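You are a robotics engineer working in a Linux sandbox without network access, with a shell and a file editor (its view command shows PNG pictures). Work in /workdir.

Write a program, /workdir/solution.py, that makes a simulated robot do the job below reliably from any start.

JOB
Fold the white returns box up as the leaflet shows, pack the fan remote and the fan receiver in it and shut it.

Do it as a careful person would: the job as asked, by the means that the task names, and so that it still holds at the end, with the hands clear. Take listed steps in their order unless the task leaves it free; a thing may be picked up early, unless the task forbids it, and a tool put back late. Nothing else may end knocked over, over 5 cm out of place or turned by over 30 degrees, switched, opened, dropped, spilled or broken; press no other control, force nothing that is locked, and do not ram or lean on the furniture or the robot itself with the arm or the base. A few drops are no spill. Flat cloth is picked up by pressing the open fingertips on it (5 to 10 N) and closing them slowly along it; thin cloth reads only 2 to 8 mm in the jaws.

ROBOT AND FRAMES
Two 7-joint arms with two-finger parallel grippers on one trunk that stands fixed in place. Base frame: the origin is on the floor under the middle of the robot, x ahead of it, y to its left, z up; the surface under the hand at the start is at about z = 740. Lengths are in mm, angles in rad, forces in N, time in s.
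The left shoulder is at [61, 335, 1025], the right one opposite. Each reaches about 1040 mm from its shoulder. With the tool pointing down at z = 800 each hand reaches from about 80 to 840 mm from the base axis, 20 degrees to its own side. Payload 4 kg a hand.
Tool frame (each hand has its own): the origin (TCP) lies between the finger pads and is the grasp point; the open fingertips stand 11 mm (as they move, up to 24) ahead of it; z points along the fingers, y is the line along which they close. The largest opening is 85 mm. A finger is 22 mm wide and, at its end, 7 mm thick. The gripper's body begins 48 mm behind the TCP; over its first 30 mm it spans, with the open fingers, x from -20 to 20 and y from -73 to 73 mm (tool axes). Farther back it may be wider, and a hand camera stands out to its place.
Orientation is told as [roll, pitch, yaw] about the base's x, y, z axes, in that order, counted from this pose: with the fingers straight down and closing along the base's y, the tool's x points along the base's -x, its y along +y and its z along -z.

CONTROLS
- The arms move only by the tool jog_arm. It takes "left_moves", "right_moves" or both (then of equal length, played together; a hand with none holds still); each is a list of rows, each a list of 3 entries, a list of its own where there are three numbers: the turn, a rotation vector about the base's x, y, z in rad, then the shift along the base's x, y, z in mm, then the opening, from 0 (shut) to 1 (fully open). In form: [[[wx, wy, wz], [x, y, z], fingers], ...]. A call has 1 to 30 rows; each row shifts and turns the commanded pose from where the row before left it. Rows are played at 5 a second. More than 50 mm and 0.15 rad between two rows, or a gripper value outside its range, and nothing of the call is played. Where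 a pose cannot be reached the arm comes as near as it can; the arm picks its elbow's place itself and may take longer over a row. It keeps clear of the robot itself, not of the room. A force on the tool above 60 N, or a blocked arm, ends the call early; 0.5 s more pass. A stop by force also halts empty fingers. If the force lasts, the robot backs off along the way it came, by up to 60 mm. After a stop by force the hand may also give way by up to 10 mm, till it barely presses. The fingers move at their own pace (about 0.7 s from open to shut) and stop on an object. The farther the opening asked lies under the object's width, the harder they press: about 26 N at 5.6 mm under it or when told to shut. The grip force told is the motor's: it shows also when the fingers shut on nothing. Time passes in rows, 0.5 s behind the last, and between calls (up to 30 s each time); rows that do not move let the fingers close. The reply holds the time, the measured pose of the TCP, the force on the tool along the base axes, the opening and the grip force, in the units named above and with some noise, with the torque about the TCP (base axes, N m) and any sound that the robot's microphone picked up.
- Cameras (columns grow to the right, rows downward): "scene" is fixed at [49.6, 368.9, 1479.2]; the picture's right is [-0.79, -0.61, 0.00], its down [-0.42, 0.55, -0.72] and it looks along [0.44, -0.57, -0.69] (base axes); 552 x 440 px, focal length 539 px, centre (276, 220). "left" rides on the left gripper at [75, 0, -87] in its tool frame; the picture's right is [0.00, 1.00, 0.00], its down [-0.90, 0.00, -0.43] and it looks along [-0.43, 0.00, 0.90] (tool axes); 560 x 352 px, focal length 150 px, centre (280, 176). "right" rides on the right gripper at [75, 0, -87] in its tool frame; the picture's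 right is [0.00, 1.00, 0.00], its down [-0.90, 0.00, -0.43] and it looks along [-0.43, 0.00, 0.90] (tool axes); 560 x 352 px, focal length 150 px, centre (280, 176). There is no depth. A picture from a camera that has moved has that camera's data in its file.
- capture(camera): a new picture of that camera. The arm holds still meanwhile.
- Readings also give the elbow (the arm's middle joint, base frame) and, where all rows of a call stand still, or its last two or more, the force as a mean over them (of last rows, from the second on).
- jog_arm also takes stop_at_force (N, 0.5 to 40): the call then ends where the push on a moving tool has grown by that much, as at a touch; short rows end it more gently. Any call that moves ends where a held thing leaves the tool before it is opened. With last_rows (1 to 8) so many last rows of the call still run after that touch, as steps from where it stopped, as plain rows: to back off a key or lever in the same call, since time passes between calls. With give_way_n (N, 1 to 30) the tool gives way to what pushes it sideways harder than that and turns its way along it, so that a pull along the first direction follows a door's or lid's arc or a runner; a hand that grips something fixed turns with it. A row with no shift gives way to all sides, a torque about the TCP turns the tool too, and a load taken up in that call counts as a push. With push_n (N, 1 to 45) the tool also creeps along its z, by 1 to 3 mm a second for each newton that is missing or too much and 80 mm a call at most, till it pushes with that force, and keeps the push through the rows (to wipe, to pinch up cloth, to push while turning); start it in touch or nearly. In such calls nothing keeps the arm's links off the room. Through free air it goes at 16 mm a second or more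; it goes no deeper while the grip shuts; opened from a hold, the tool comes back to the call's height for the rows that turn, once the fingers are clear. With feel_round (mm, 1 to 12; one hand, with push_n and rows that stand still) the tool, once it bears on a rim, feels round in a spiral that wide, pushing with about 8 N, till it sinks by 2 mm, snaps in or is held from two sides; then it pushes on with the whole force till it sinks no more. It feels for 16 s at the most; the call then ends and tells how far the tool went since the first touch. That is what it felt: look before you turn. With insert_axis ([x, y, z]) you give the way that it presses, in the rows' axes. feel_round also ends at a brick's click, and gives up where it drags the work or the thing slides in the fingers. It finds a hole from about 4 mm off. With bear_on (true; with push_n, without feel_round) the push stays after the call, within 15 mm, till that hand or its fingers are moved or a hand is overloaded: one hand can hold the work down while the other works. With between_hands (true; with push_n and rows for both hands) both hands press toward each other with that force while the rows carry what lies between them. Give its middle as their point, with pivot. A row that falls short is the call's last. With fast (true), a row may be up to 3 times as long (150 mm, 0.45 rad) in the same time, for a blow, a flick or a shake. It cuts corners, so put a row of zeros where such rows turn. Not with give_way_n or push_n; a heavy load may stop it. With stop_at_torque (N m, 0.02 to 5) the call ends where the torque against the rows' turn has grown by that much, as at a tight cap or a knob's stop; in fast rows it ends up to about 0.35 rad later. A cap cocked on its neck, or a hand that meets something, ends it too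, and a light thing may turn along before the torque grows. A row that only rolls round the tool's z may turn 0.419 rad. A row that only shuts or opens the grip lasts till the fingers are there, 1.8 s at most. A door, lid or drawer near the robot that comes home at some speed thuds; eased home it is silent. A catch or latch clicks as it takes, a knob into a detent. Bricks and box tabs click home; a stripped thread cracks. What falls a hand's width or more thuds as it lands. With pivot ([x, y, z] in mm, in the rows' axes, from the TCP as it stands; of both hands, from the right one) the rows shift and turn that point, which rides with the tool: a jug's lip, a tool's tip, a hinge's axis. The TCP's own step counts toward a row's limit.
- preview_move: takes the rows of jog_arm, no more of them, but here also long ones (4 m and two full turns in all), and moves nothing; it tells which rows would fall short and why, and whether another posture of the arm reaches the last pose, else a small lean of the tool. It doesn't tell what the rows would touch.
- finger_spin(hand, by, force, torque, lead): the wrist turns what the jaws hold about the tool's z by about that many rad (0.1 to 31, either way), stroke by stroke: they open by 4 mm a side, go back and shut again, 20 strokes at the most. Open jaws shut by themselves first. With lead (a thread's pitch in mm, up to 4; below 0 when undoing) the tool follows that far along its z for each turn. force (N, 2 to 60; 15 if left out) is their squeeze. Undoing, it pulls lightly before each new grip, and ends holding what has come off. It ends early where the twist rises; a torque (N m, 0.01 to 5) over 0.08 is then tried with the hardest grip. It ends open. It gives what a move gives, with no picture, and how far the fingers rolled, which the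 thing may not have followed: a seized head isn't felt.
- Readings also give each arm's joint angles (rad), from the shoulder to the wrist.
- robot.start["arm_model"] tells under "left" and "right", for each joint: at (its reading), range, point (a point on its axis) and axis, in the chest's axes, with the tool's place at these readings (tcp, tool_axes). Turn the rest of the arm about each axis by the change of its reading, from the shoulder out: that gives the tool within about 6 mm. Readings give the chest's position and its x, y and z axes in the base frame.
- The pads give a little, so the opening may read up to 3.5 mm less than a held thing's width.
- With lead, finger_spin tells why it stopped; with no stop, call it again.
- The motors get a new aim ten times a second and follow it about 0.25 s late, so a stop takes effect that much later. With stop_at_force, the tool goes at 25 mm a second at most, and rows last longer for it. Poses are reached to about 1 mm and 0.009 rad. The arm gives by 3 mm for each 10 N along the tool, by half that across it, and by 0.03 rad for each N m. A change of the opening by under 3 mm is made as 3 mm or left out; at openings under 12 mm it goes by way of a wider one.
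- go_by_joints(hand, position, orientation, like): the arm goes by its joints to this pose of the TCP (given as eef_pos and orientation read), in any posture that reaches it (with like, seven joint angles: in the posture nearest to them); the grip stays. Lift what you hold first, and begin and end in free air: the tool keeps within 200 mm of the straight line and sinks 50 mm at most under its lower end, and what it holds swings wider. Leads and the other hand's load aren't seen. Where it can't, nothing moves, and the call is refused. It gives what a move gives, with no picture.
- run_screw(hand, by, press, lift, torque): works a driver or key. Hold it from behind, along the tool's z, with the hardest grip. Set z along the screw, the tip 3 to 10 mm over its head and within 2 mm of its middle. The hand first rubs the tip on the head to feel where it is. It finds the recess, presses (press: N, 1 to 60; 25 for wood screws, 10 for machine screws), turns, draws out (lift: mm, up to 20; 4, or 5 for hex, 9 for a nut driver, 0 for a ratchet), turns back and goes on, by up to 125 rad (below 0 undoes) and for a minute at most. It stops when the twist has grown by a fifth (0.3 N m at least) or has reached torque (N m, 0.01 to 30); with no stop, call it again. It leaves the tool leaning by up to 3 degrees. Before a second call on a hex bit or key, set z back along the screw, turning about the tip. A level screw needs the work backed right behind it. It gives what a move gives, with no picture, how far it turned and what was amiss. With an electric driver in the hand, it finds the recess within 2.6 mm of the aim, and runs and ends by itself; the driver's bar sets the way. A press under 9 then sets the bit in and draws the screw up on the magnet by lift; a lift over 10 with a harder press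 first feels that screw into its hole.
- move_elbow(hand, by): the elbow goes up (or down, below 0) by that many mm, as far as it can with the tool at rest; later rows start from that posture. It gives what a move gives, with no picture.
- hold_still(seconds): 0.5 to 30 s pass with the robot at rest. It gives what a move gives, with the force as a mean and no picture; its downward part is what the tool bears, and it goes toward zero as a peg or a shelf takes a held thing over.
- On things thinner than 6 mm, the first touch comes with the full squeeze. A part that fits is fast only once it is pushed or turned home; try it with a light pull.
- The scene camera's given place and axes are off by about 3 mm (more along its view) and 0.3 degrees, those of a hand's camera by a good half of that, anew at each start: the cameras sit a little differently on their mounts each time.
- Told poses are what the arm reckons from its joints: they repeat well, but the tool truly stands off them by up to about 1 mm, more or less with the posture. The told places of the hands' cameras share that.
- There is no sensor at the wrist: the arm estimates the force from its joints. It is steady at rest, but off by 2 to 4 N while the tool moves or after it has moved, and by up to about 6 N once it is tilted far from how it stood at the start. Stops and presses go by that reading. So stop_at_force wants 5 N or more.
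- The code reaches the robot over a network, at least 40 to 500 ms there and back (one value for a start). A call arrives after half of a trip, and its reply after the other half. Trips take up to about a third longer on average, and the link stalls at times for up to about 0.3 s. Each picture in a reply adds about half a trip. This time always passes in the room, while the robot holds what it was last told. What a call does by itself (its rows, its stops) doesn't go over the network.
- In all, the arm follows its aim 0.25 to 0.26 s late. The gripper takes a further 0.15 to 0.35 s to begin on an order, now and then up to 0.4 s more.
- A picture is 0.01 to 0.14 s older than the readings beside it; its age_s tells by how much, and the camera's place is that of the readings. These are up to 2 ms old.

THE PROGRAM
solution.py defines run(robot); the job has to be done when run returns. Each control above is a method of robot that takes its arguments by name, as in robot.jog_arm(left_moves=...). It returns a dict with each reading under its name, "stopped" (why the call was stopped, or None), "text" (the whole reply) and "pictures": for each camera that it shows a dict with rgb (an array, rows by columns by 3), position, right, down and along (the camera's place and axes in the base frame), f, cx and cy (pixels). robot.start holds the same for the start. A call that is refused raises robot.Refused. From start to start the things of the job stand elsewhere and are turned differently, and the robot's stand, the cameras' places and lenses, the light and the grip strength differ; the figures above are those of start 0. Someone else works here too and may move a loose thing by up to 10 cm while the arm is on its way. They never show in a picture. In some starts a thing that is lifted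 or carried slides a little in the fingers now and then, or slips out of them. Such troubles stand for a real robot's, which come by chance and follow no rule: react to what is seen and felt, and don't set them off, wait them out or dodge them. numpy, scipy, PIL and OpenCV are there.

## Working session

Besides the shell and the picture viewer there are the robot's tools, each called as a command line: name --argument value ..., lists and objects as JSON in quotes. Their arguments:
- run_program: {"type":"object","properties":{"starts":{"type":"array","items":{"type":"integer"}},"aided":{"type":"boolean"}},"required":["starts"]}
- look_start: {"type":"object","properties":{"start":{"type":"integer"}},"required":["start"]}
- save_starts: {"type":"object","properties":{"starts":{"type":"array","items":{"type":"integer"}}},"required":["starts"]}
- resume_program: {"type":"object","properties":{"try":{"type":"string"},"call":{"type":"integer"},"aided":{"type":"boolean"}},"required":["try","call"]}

Start 0 reads:
time: 0.0
left_eef_pos: [530.8, 116.8, 1006.9]
left_orientation: [0.0, -0.004, -0.002]
left_ft_force: [0.0, 0.0, 0.0]
left_ft_torque: [0.0, 0.0, 0.0]
left_width: 85.3
left_gripper_force: 0.1
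left_joint angles: [0.103, 0.592, -0.579, 1.267, 0.318, 1.37, 2.478]
left_elbow: [291.1, 312.1, 1375.9]
right_eef_pos: [464.0, -283.7, 1030.5]
right_orientation: [0.0, 0.0, -0.003]
right_ft_force: [0.0, 0.0, 0.0]
right_ft_torque: [0.0, 0.0, 0.0]
right_width: 85.3
right_gripper_force: 0.1
right_joint angles: [-0.702, 0.571, -1.325, 1.587, 0.559, 1.424, 2.471]
right_elbow: [222.9, -480.9, 1381.8]
chest position: [-0.1, -0.0, 1024.7]
chest axes: [[1.0, -0.0004, 0.0], [0.0004, 1.0, 0.0], [0.0, 0.0, 1.0]]
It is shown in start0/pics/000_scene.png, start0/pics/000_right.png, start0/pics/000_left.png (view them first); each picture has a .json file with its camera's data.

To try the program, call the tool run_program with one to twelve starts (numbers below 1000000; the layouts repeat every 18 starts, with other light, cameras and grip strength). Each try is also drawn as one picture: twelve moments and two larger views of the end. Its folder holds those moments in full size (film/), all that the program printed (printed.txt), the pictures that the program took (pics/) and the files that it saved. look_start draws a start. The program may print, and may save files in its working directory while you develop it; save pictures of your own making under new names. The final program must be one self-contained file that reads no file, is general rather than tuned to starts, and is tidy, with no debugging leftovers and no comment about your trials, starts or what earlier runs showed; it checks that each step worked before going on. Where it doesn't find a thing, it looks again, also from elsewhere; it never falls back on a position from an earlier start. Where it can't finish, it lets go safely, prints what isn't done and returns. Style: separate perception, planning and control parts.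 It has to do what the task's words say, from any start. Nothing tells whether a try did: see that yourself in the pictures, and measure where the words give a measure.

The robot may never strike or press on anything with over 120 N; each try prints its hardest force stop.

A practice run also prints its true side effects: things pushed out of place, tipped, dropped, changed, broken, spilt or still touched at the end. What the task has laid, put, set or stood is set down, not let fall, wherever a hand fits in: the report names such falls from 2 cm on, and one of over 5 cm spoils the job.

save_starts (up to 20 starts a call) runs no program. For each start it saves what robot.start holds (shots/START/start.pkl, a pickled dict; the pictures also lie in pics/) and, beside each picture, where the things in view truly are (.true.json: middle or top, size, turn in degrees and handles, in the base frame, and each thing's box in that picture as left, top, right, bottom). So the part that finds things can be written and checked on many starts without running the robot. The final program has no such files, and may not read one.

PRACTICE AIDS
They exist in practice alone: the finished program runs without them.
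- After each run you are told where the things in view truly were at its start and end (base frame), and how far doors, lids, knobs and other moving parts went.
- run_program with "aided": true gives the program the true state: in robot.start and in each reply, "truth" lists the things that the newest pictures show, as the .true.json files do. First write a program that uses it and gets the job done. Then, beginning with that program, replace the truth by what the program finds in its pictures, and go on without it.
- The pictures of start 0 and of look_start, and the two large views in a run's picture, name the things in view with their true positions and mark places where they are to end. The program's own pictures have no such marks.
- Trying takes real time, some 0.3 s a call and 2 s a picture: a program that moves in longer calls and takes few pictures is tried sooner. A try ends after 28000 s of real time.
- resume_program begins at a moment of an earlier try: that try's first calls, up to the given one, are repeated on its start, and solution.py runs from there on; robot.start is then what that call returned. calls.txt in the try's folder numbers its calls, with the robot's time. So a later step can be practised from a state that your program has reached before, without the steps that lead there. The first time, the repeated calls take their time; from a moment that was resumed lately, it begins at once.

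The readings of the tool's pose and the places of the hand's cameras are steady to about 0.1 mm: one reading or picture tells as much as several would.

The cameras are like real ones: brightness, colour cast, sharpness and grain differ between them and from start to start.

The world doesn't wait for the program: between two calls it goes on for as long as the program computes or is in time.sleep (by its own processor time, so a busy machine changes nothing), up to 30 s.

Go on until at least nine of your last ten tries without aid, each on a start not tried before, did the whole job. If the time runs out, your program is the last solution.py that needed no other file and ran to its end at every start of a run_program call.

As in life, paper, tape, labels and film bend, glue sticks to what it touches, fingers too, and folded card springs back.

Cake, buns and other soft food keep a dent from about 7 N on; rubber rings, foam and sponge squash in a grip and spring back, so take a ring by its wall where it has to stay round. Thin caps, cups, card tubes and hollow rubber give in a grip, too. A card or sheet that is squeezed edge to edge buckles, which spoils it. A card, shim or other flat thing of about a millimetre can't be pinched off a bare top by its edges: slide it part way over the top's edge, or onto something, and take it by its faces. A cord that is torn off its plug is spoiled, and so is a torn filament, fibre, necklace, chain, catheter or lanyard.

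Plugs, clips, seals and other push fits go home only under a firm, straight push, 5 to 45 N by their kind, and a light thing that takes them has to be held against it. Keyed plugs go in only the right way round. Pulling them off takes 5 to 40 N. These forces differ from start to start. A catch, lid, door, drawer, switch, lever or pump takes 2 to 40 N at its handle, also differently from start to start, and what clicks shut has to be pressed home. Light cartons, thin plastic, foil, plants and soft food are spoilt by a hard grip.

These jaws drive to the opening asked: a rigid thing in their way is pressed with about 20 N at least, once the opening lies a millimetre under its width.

```bash
cd /workdir; ls -laR . | head -50; cat start0/pics/*.json; nproc; free -g; python3 -V
```

```text
.:
total 16
drwxr-xr-x  4 agent agent 4096 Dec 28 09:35 .
drwxr-xr-x 22 root  root  4096 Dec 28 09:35 ..
drwxr-xr-x  2 agent agent 4096 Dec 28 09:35 pics
drwxr-xr-x  3 agent agent 4096 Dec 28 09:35 start0

./pics:
total 8
drwxr-xr-x 2 agent agent 4096 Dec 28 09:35 .
drwxr-xr-x 4 agent agent 4096 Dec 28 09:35 ..

./start0:
total 12
drwxr-xr-x 3 agent agent 4096 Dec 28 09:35 .
drwxr-xr-x 4 agent agent 4096 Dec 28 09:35 ..
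drwxr-xr-x 2 agent agent 4096 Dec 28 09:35 pics

./start0/pics:
total 1048
drwxr-xr-x 2 agent agent   4096 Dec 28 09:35 .
drwxr-xr-x 3 agent agent   4096 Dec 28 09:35 ..
-rw-r--r-- 1 agent agent    192 Jan  1  1970 000_left.json
-rw-r--r-- 1 agent agent 303527 Jan  1  1970 000_left.png
-rw-r--r-- 1 agent agent    193 Jan  1  1970 000_right.json
-rw-r--r-- 1 agent agent 325787 Jan  1  1970 000_right.png
-rw-r--r-- 1 agent agent    196 Jan  1  1970 000_scene.json
-rw-r--r-- 1 agent agent 417691 Jan  1  1970 000_scene.png
{"position": [455.9, 116.5, 1093.7], "right": [0.0018, 1.0, 0.0012], "down": [0.901, -0.0021, 0.4338], "along": [0.4338, 0.0003, -0.9011], "f": 150.0, "cx": 280.0, "cy": 176.0, "age_s": 0.092}{"position": [389.2, -283.5, 1118.4], "right": [0.0018, 1.0, 0.002], "down": [0.9023, -0.0025, 0.4311], "along": [0.4311, 0.0009, -0.9023], "f": 150.0, "cx": 280.0, "cy": 176.0, "age_s": 0.097}{"position": [49.6, 368.9, 1479.2], "right": [-0.7932, -0.6089, 0.0], "down": [-0.4229, 0.5509, -0.7195], "along": [0.4381, -0.5707, -0.6945], "f": 539.3, "cx": 276.0, "cy": 220.0, "age_s": 0.075}2
               total        used        free      shared  buff/cache   available
Mem:               3           0           3           0           0           3
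Swap:              0           0           0
Python 3.13.15
```

View /workdir/start0/pics/000_scene.png

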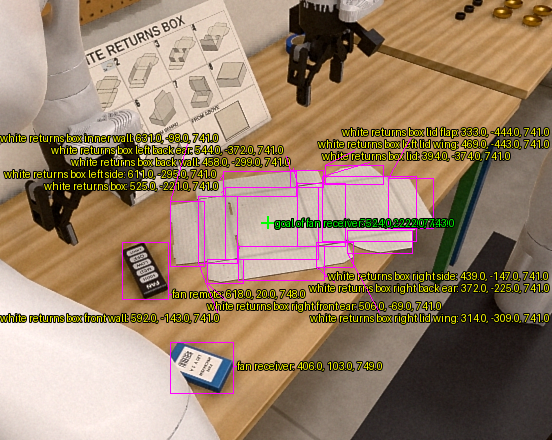

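View /workdir/start0/pics/000_right.png

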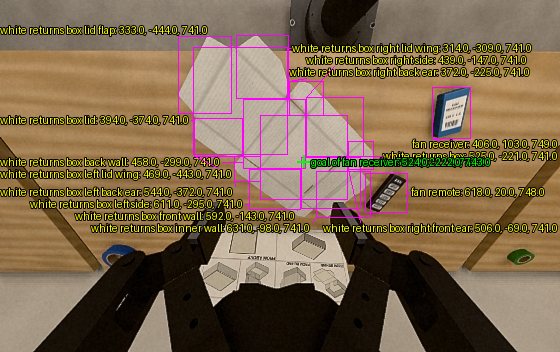

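View /workdir/start0/pics/000_left.png

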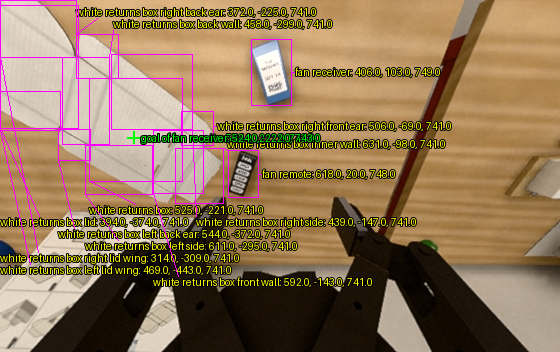

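save_starts --starts '[0,1,2,3,4,5,6,7,8,9,10,11,12,13,14,15,16,17]'

```text
shots/0: start.pkl, pics/000_scene.true.json, pics/000_right.true.json, pics/000_left.true.json
shots/1: start.pkl, pics/000_scene.true.json, pics/000_right.true.json, pics/000_left.true.json
shots/2: start.pkl, pics/000_scene.true.json, pics/000_right.true.json, pics/000_left.true.json
shots/3: start.pkl, pics/000_scene.true.json, pics/000_right.true.json, pics/000_left.true.json
shots/4: start.pkl, pics/000_scene.true.json, pics/000_right.true.json, pics/000_left.true.json
shots/5: start.pkl, pics/000_scene.true.json, pics/000_right.true.json, pics/000_left.true.json
shots/6: start.pkl, pics/000_scene.true.json, pics/000_right.true.json, pics/000_left.true.json
shots/7: start.pkl, pics/000_scene.true.json, pics/000_right.true.json, pics/000_left.true.json
shots/8: start.pkl, pics/000_scene.true.json, pics/000_right.true.json, pics/000_left.true.json
shots/9: start.pkl, pics/000_scene.true.json, pics/000_right.true.json, pics/000_left.true.json
shots/10: start.pkl, pics/000_scene.true.json, pics/000_right.true.json, pics/000_left.true.json
shots/11: start.pkl, pics/000_scene.true.json, pics/000_right.true.json, pics/000_left.true.json
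shots/12: start.pkl, pics/000_scene.true.json, pics/000_right.true.json, pics/000_left.true.json
shots/13: start.pkl, pics/000_scene.true.json, pics/000_right.true.json, pics/000_left.true.json
shots/14: start.pkl, pics/000_scene.true.json, pics/000_right.true.json, pics/000_left.true.json
shots/15: start.pkl, pics/000_scene.true.json, pics/000_right.true.json, pics/000_left.true.json
shots/16: start.pkl, pics/000_scene.true.json, pics/000_right.true.json, pics/000_left.true.json
shots/17: start.pkl, pics/000_scene.true.json, pics/000_right.true.json, pics/000_left.true.json
```

```bash
cd /workdir; ls shots/0 shots/0/pics; python3 -c "
import json,pickle
for c in ['scene']:
    d=json.load(open(f'shots/0/pics/000_{c}.true.json'))
    print(type(d))
    for t in (d if isinstance(d,list) else d.items()): print(t)
s=pickle.load(open('shots/0/start.pkl','rb'))
for k,v in s.items():
    if k!='pictures': print(k,v)
"
```

```text
shots/0:
pics
start.pkl

shots/0/pics:
000_left.json
000_left.png
000_left.true.json
000_right.json
000_right.png
000_right.true.json
000_scene.json
000_scene.png
000_scene.true.json
<class 'dict'>
('time_s', 0.0)
('things', [{'name': 'white returns box', 'centre': [525.0, -221.0, 741.0], 'size': [173.0, 153.0, 3.0], 'yaw': 139.0, 'tilt': 0, 'foot_top_z': [740.0, 743.0], 'box': [225, 187, 318, 259]}, {'name': 'fan remote', 'centre': [618.0, 20.0, 748.0], 'size': [45.0, 120.0, 17.0], 'yaw': 68.0, 'tilt': 0, 'foot_top_z': [740.0, 757.0], 'box': [122, 242, 168, 299]}, {'name': 'white returns box inside', 'top': [524.0, -222.0, 743.0], 'size': [146.0, 116.0], 'yaw': 139.0}, {'name': 'fan receiver', 'centre': [406.0, 103.0, 749.0], 'size': [50.0, 95.0, 18.0], 'yaw': 107.0, 'tilt': 0, 'foot_top_z': [740.0, 758.0], 'box': [170, 342, 233, 393]}, {'name': 'white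 returns box back wall', 'centre': [458.0, -299.0, 741.0], 'moves': 'turns', 'axis': [-0.76, 0.65, 0.0], 'pivot': [475.0, -279.0, 741.0], 'now': -0.0, 'shut_open': [90.0, 0.0], 'box': [297, 183, 345, 246]}, {'name': 'white returns box right back ear', 'centre': [372.0, -225.0, 741.0], 'handles': [[361.0, -245.0, 741.0]], 'moves': 'turns', 'axis': [-0.76, 0.65, 0.0], 'pivot': [391.0, -202.0, 741.0], 'now': 0.0, 'shut_open': [90.0, 0.0], 'box': [316, 242, 353, 267]}, {'name': 'white returns box lid', 'centre': [394.0, -374.0, 741.0], 'moves': 'turns', 'axis': [-0.76, 0.65, 0.0], 'pivot': [440.0, -319.0, 741.0], 'now': 0.0, 'shut_open': [90.0, 0.0], 'box': [322, 176, 416, 241]}, {'name': 'white returns box left back ear', 'centre': [544.0, -372.0, 741.0], 'handles': [[521.0, -383.0, 741.0]], 'moves': 'turns', 'axis': [-0.76, 0.65, 0.0], 'pivot': [563.0, -351.0, 741.0], 'now': 0.0, 'shut_open': [90.0, 0.0], 'box': [290, 170, 323, 187]}, {'name': 'white returns box right side', 'centre': [439.0, -147.0, 741.0], 'moves': 'turns', 'axis': [0.65, 0.76, 0.0], 'pivot': [459.0, -165.0, 741.0], 'now': -0.0, 'shut_open': [90.0, 0.0], 'box': [238, 246, 324, 280]}, {'name': 'white returns box left side', 'centre': [611.0, -295.0, 741.0], 'moves': 'turns', 'axis': [-0.65, -0.76, 0.0], 'pivot': [591.0, -277.0, 741.0], 'now': -0.0, 'shut_open': [90.0, 0.0], 'box': [223, 171, 296, 196]}, {'name': 'white returns box right front ear', 'centre': [506.0, -69.0, 741.0], 'handles': [[524.0, -55.0, 741.0]], 'moves': 'turns', 'axis': [0.76, -0.65, 0.0], 'pivot': [486.0, -91.0, 741.0], 'now': -0.0, 'shut_open': [90.0, 0.0], 'box': [207, 259, 243, 283]}, {'name': 'white returns box right lid wing', 'centre': [314.0, -309.0, 741.0], 'handles': [[293.0, -308.0, 741.0]], 'moves': 'turns', 'axis': [0.65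, 0.76, 0.0], 'pivot': [332.0, -320.0, 741.0], 'now': 0.0, 'shut_open': [90.0, 0.0], 'box': [347, 230, 412, 253]}, {'name': 'white returns box left lid wing', 'centre': [469.0, -443.0, 741.0], 'handles': [[474.0, -463.0, 741.0]], 'moves': 'turns', 'axis': [-0.65, -0.76, 0.0], 'pivot': [456.0, -427.0, 741.0], 'now': 0.0, 'shut_open': [90.0, 0.0], 'box': [325, 165, 383, 184]}, {'name': 'white returns box front wall', 'centre': [592.0, -143.0, 741.0], 'moves': 'turns', 'axis': [0.76, -0.65, 0.0], 'pivot': [575.0, -163.0, 741.0], 'now': -0.0, 'shut_open': [90.0, 0.0], 'box': [198, 196, 237, 263]}, {'name': 'white returns box inner wall', 'centre': [631.0, -98.0, 741.0], 'handles': [[643.0, -84.0, 741.0]], 'moves': 'turns', 'axis': [0.76, -0.65, 0.0], 'pivot': [614.0, -117.0, 741.0], 'now': -0.0, 'shut_open': [90.0, 0.0], 'box': [170, 201, 204, 266]}, {'name': 'white returns box lid flap', 'centre': [333.0, -444.0, 741.0], 'handles': [[323.0, -456.0, 741.0]], 'moves': 'turns', 'axis': [-0.76, 0.65, 0.0], 'pivot': [347.0, -428.0, 741.0], 'now': 0.0, 'shut_open': [90.0, 0.0], 'box': [388, 178, 433, 228]}])
stopped None
text time: 0.0
left_eef_pos: [530.8, 116.8, 1006.9]
left_orientation: [0.0, -0.004, -0.002]
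left_ft_force: [0.0, 0.0, 0.0]
left_ft_torque: [0.0, 0.0, 0.0]
left_width: 85.3
left_gripper_force: 0.1
left_joint angles: [0.103, 0.592, -0.579, 1.267, 0.318, 1.37, 2.478]
left_elbow: [291.1, 312.1, 1375.9]
right_eef_pos: [464.0, -283.7, 1030.5]
right_orientation: [0.0, 0.0, -0.003]
right_ft_force: [0.0, 0.0, 0.0]
right_ft_torque: [0.0, 0.0, 0.0]
right_width: 85.3
right_gripper_force: 0.1
right_joint angles: [-0.702, 0.571, -1.325, 1.587, 0.559, 1.424, 2.471]
right_elbow: [222.9, -480.9, 1381.8]
chest position: [-0.1, -0.0, 1024.7]
chest axes: [[1.0, -0.0004, 0.0], [0.0004, 1.0, 0.0], [0.0, 0.0, 1.0]]
time 0.0
left_eef_pos [530.8, 116.8, 1006.9]
left_orientation [0.0, -0.004, -0.002]
left_ft_force [0.0, 0.0, 0.0]
left_ft_torque [0.0, 0.0, 0.0]
left_width 85.3
left_gripper_force 0.1
left_joint angles [0.103, 0.592, -0.579, 1.267, 0.318, 1.37, 2.478]
left_elbow [291.1, 312.1, 1375.9]
right_eef_pos [464.0, -283.7, 1030.5]
right_orientation [0.0, 0.0, -0.003]
right_ft_force [0.0, 0.0, 0.0]
right_ft_torque [0.0, 0.0, 0.0]
right_width 85.3
right_gripper_force 0.1
right_joint angles [-0.702, 0.571, -1.325, 1.587, 0.559, 1.424, 2.471]
right_elbow [222.9, -480.9, 1381.8]
chest position [-0.1, -0.0, 1024.7]
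chest axes [[1.0, -0.0004, 0.0], [0.0004, 1.0, 0.0], [0.0, 0.0, 1.0]]
arm_model {'left': {'at': [0.10297, 0.59079, -0.5791, 1.26711, 0.31765, 1.37061, 2.47872], 'range': [[-3.05433, 3.05433], [-2.19911, 2.19911], [-3.05433, 3.05433], [0.03491, 2.53073], [-3.05433, 3.05433], [-2.04204, 2.04204], [-3.05433, 3.05433]], 'point': [[60.0, 330.0, -128.4], [60.6, 335.3, 0.0], [177.8, 329.6, 174.7], [290.9, 312.6, 351.4], [448.4, 181.5, 312.3], [530.0, 117.3, 291.5], [530.4, 117.1, 124.1]], 'axis': [[0.0, 0.0, -1.0], [0.1028, 0.9947, 0.0], [0.5541, -0.0573, 0.8305], [0.5381, 0.7858, -0.3049], [0.7718, -0.6048, -0.1965], [0.617, 0.7869, 0.0015], [0.0029, -0.0003, -1.0]], 'slides': [False, False, False, False, False, False, False], 'tcp': [530.8, 117.1, -18.0], 'tool_axes': [[-1.0, 0.0021, -0.0029], [0.0021, 1.0, -0.0003], [0.0029, -0.0003, -1.0]]}, 'right': {'at': [-0.70215, 0.57055, -1.32436, 1.58668, 0.55781, 1.42471, 2.47069], 'range': [[-3.05433, 3.05433], [-2.19911, 2.19911], [-3.05433, 3.05433], [0.03491, 2.53073], [-3.05433, 3.05433], [-2.04204, 2.04204], [-3.05433, 3.05433]], 'point': [[60.0, -330.0, -128.4], [56.5, -334.1, 0.0], [139.1, -412.4, 177.1], [222.9, -481.2, 357.5], [381.8, -348.8, 330.6], [463.9, -283.8, 315.2], [463.9, -283.6, 147.8]], 'axis': [[0.0, 0.0, 1.0], [0.6459, 0.7634, 0.0], [-0.4123, 0.3488, -0.8416], [-0.4655, 0.7134, 0.5237], [-0.7765, -0.6132, 0.145], [-0.6197, 0.7848, 0.0], [-0.0005, -0.0004, 1.0]], 'slides': [False, False, False, False, False, False, False], 'tcp': [464.0, -283.5, 5.7], 'tool_axes': [[-1.0, 0.0026, -0.0005], [0.0026, 1.0, 0.0004], [0.0005, 0.0004, -1.0]]}}
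```

```bash
cd /workdir; mkdir -p v; python3 -c "
from PIL import Image
ims=[Image.open(f'shots/{i}/pics/000_scene.png') for i in range(18)]
for k in range(2):
    W=Image.new('RGB',(552*3,440*3))
    for j in range(9):
        W.paste(ims[k*9+j],(552*(j%3),440*(j//3)))
    W.save(f'v/scenes{k}.png')
ims[0].crop((70,0,290,170)).resize((1320,1020),Image.LANCZOS).save('v/leaf0.png')
"
```

```text
(no output)
```

View /workdir/v/scenes0.png

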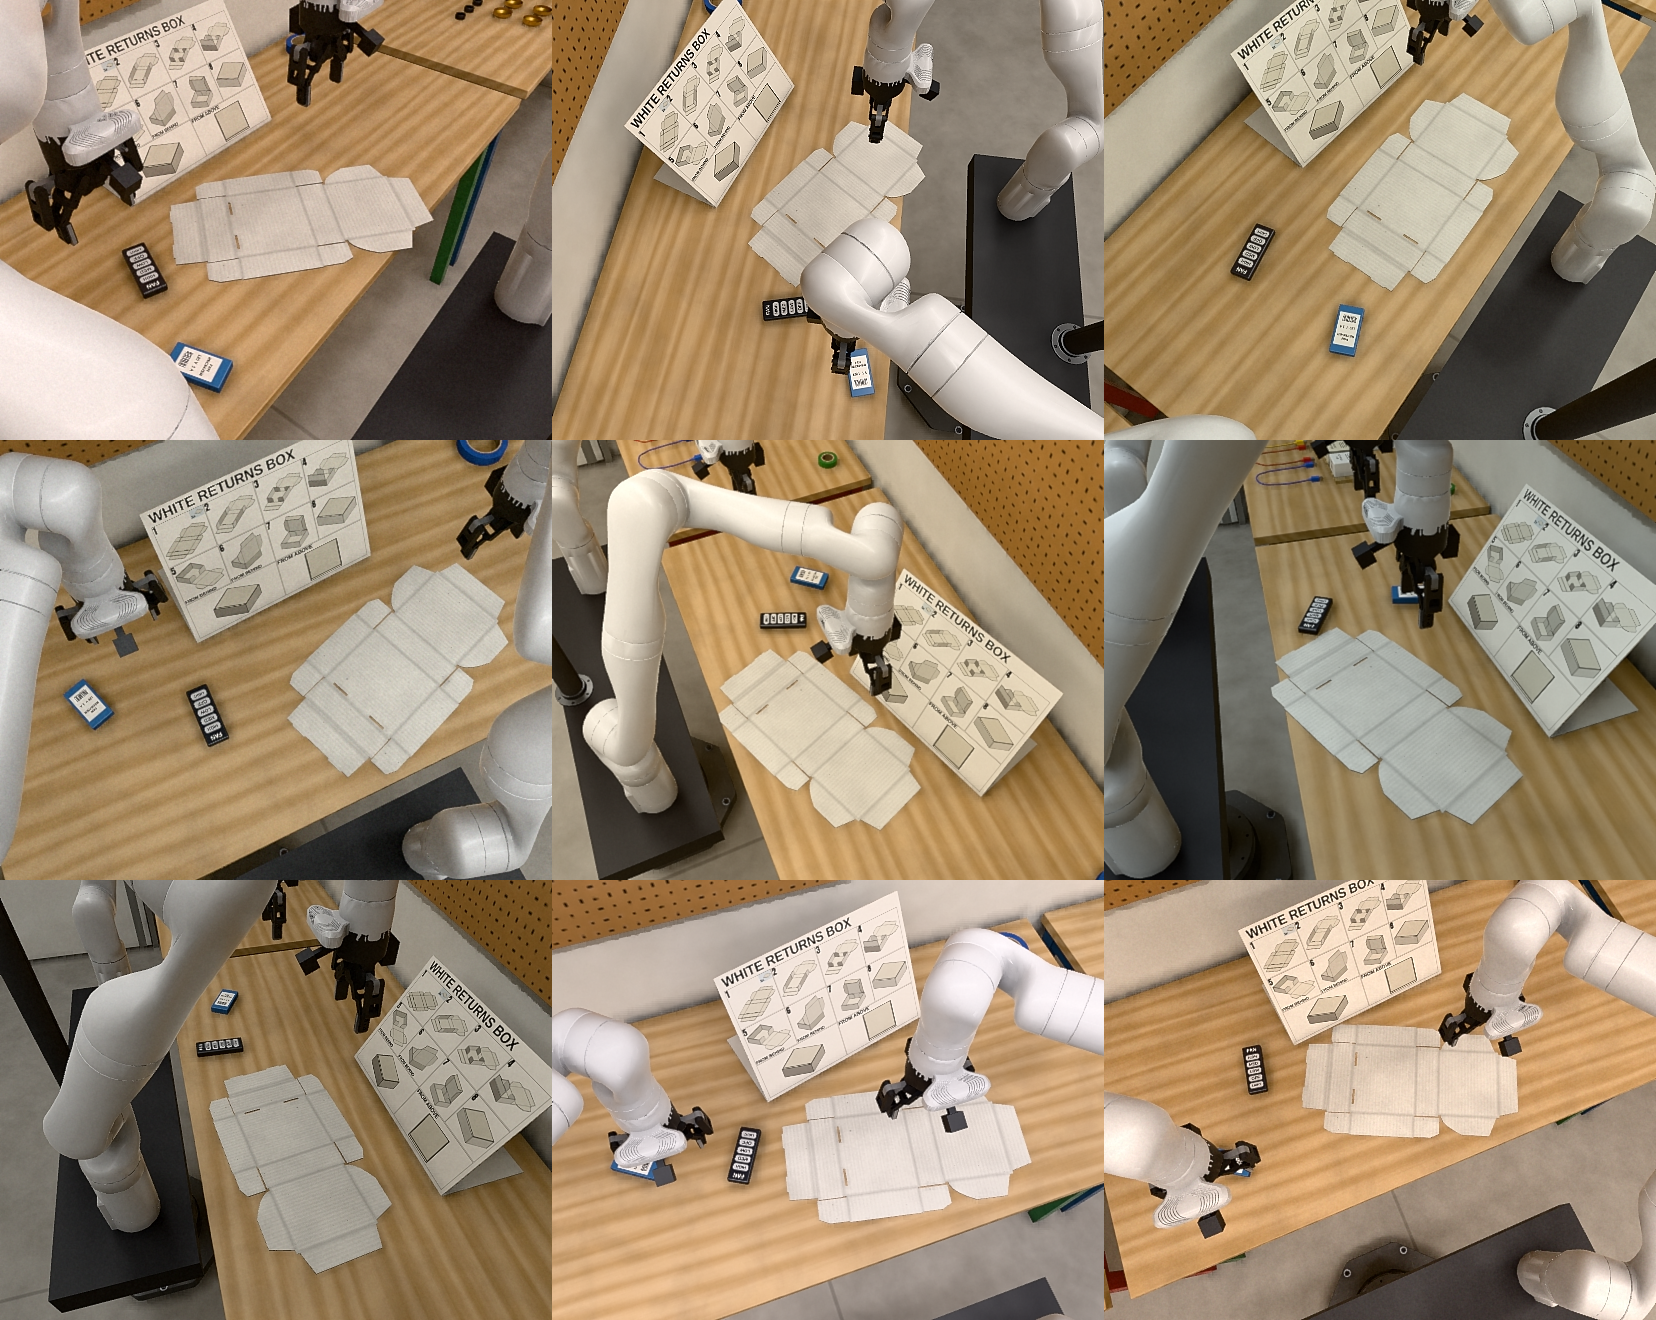

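View /workdir/v/scenes1.png

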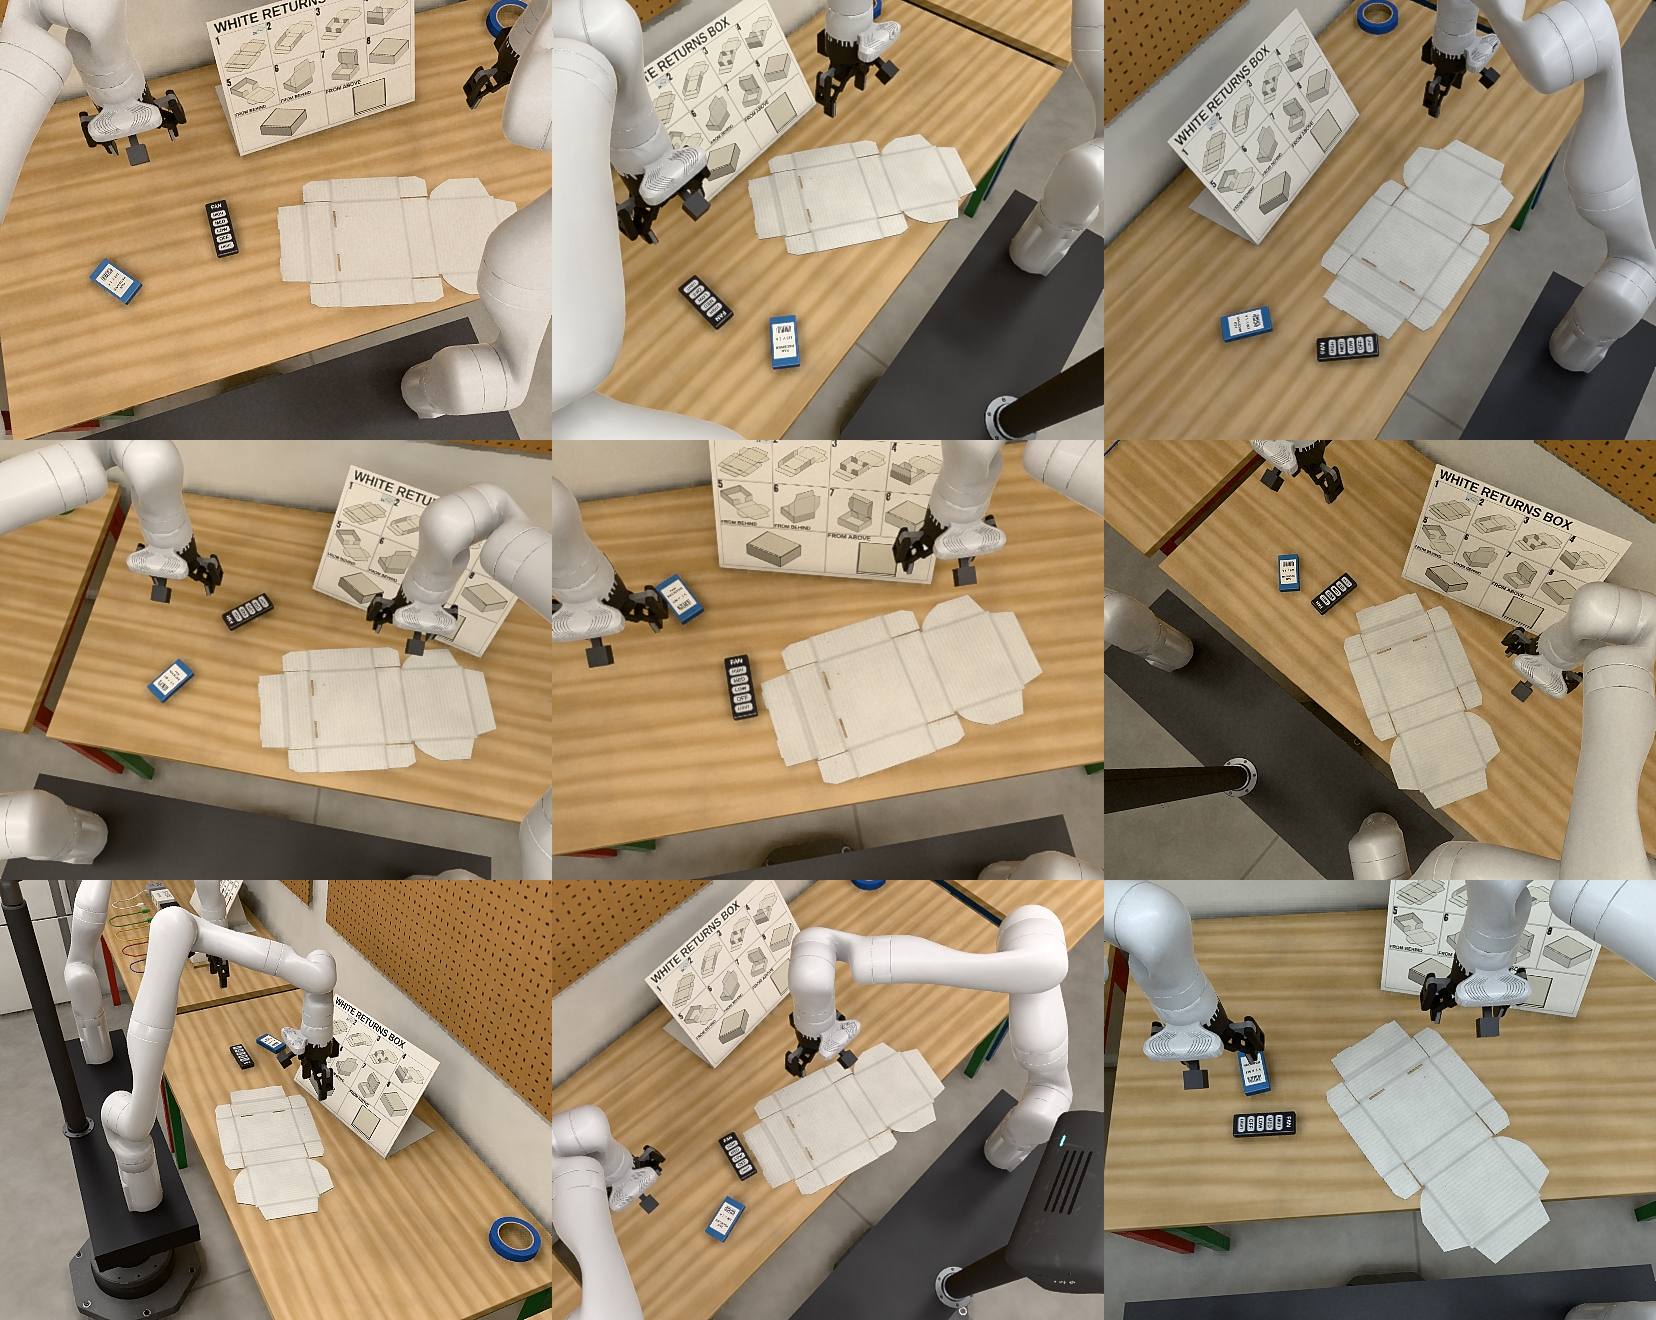

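View /workdir/v/leaf0.png

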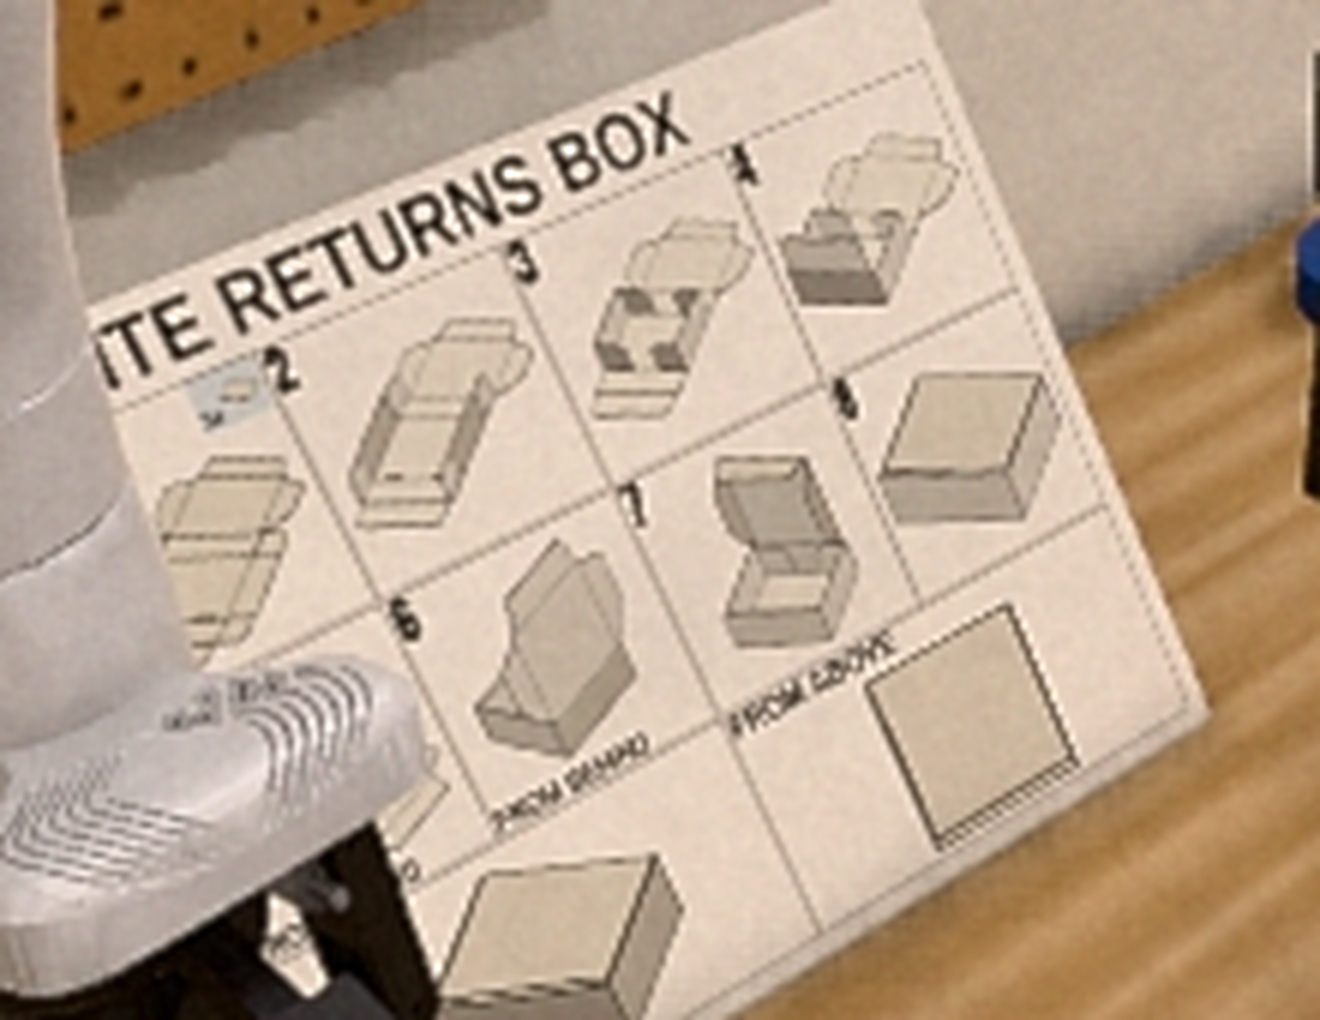

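```bash
cd /workdir; cat > tr.py <<'E'
import json,pickle,numpy as np
def truth(i):
    T={}
    for c in ['scene','left','right']:
        for t in json.load(open(f'shots/{i}/pics/000_{c}.true.json'))['things']:
            T[t['name'].replace('white returns box','box').strip()]=t
    return T
def start(i): return pickle.load(open(f'shots/{i}/start.pkl','rb'))
if __name__=='__main__':
    for i in range(18):
        T=truth(i); s=start(i)
        b=T['box']
        print(i,b['centre'],b['size'],b['yaw'],b['foot_top_z'],'in',T['box inside']['size'],'rem',T['fan remote']['centre'],T['fan remote']['size'],T['fan remote']['yaw'],'rec',T['fan receiver']['centre'],T['fan receiver']['size'],T['fan receiver']['yaw'], s['chest position'], [k for k in T if not k.startswith('box') and not k.startswith('fan')])
    from collections import defaultdict
    D=defaultdict(list)
    for i in range(18):
        T=truth(i); b=T['box']; c=np.array(b['centre'][:2])
        d=np.array(T['box lid flap']['centre'][:2])-np.array(T['box inner wall']['centre'][:2]); v=d/np.linalg.norm(d); u=np.array([v[1],-v[0]])
        for k,t in T.items():
            if not k.startswith('box '): continue
            for f in ['centre','pivot','top','handles']:
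                if f in t:
                    p=np.array(t[f]).reshape(-1)[:2]-c
                    D[k,f].append([p@u,p@v])
    for k,v in D.items():
        print(k,np.mean(v,0).round(1),np.std(v,0).round(1))
E
python3 tr.py
```

```text
0 [525.0, -221.0, 741.0] [173.0, 153.0, 3.0] 139.0 [740.0, 743.0] in [146.0, 116.0] rem [618.0, 20.0, 748.0] [45.0, 120.0, 17.0] 68.0 rec [406.0, 103.0, 749.0] [50.0, 95.0, 18.0] 107.0 [-0.1, -0.0, 1024.7] []
1 [533.0, -245.0, 741.0] [173.0, 153.0, 3.0] 145.0 [740.0, 743.0] in [146.0, 116.0] rem [580.0, 7.0, 748.0] [45.0, 120.0, 17.0] -75.0 rec [406.0, 124.0, 749.0] [50.0, 95.0, 18.0] -164.0 [0.2, -0.0, 1024.6] []
2 [410.0, -247.0, 741.0] [173.0, 153.0, 3.0] 179.0 [740.0, 743.0] in [146.0, 116.0] rem [614.0, 37.0, 748.0] [45.0, 120.0, 17.0] 13.0 rec [355.0, 59.0, 749.0] [50.0, 95.0, 18.0] 24.0 [0.1, -0.1, 1024.8] []
3 [376.0, -408.0, 741.0] [173.0, 153.0, 3.0] -160.0 [740.0, 743.0] in [146.0, 116.0] rem [459.0, -65.0, 748.0] [45.0, 120.0, 17.0] 89.0 rec [577.0, 137.0, 749.0] [50.0, 95.0, 18.0] 109.0 [-0.0, -0.1, 1024.8] []
4 [409.0, -276.0, 741.0] [173.0, 153.0, 3.0] -158.0 [740.0, 743.0] in [146.0, 116.0] rem [477.0, -4.0, 748.0] [45.0, 120.0, 17.0] -112.0 rec [595.0, 105.0, 749.0] [50.0, 95.0, 18.0] -131.0 [0.0, 0.1, 1024.9] []
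5 [447.0, -110.0, 741.0] [173.0, 153.0, 3.0] -152.0 [740.0, 743.0] in [146.0, 116.0] rem [395.0, 141.0, 748.0] [45.0, 120.0, 17.0] 152.0 rec [625.0, 156.0, 749.0] [50.0, 95.0, 18.0] -103.0 [0.0, 0.3, 1024.6] []
6 [385.0, -211.0, 741.0] [173.0, 153.0, 3.0] -174.0 [740.0, 743.0] in [146.0, 116.0] rem [295.0, 85.0, 748.0] [45.0, 120.0, 17.0] 86.0 rec [345.0, 279.0, 749.0] [50.0, 95.0, 18.0] -31.0 [-0.0, -0.1, 1024.9] []
7 [500.0, -250.0, 741.0] [173.0, 153.0, 3.0] 169.0 [740.0, 743.0] in [146.0, 116.0] rem [578.0, 10.0, 748.0] [45.0, 120.0, 17.0] 62.0 rec [631.0, 224.0, 749.0] [50.0, 95.0, 18.0] -33.0 [-0.1, -0.1, 1024.9] []
8 [587.0, -195.0, 741.0] [173.0, 153.0, 3.0] 155.0 [740.0, 743.0] in [146.0, 116.0] rem [725.0, 81.0, 748.0] [45.0, 120.0, 17.0] -100.0 rec [533.0, 199.0, 749.0] [50.0, 95.0, 18.0] -32.0 [0.0, 0.1, 1024.7] []
9 [370.0, -334.0, 741.0] [173.0, 153.0, 3.0] 166.0 [740.0, 743.0] in [146.0, 116.0] rem [480.0, -44.0, 748.0] [45.0, 120.0, 17.0] -92.0 rec [433.0, 189.0, 749.0] [50.0, 95.0, 18.0] 129.0 [-0.1, 0.0, 1024.8] []
10 [480.0, -197.0, 741.0] [173.0, 153.0, 3.0] 142.0 [740.0, 743.0] in [146.0, 116.0] rem [516.0, 171.0, 748.0] [45.0, 120.0, 17.0] 85.0 rec [342.0, 135.0, 749.0] [50.0, 95.0, 18.0] 45.0 [-0.2, -0.1, 1024.9] []
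11 [447.0, -336.0, 741.0] [173.0, 153.0, 3.0] 179.0 [740.0, 743.0] in [146.0, 116.0] rem [427.0, -88.0, 748.0] [45.0, 120.0, 17.0] -52.0 rec [623.0, -18.0, 749.0] [50.0, 95.0, 18.0] -42.0 [0.0, -0.0, 1024.8] []
12 [418.0, -148.0, 741.0] [173.0, 153.0, 3.0] -167.0 [740.0, 743.0] in [146.0, 116.0] rem [609.0, 110.0, 748.0] [45.0, 120.0, 17.0] 41.0 rec [408.0, 244.0, 749.0] [50.0, 95.0, 18.0] -124.0 [-0.0, 0.2, 1024.7] []
13 [430.0, -179.0, 741.0] [173.0, 153.0, 3.0] -171.0 [740.0, 743.0] in [146.0, 116.0] rem [478.0, 55.0, 748.0] [45.0, 120.0, 17.0] -88.0 rec [676.0, 151.0, 749.0] [50.0, 95.0, 18.0] -62.0 [0.1, -0.1, 1024.8] []
14 [397.0, -150.0, 741.0] [173.0, 153.0, 3.0] 150.0 [740.0, 743.0] in [146.0, 116.0] rem [424.0, 126.0, 748.0] [45.0, 120.0, 17.0] 82.0 rec [392.0, 251.0, 749.0] [50.0, 95.0, 18.0] 134.0 [0.1, -0.0, 1024.6] []
15 [444.0, -216.0, 741.0] [173.0, 153.0, 3.0] 169.0 [740.0, 743.0] in [146.0, 116.0] rem [494.0, 137.0, 748.0] [45.0, 120.0, 17.0] -179.0 rec [610.0, 168.0, 749.0] [50.0, 95.0, 18.0] 23.0 [-0.0, -0.0, 1024.9] []
16 [421.0, -76.0, 741.0] [173.0, 153.0, 3.0] 164.0 [740.0, 743.0] in [146.0, 116.0] rem [515.0, 131.0, 748.0] [45.0, 120.0, 17.0] -104.0 rec [423.0, 253.0, 749.0] [50.0, 95.0, 18.0] 15.0 [0.0, 0.0, 1024.7] []
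17 [487.0, -76.0, 741.0] [173.0, 153.0, 3.0] 122.0 [740.0, 743.0] in [146.0, 116.0] rem [471.0, 224.0, 748.0] [45.0, 120.0, 17.0] 179.0 rec [586.0, 247.0, 749.0] [50.0, 95.0, 18.0] -79.0 [-0.1, -0.1, 1024.7] []Traceback (most recent call last):
  File "/workdir/tr.py", line 18, in <module>
    d=np.array(T['box lid flap']['centre'][:2])-np.array(T['box inner wall']['centre'][:2]); v=d/np.linalg.norm(d); u=np.array([v[1],-v[0]])
                                                         ~^^^^^^^^^^^^^^^^^^
KeyError: 'box inner wall'
```

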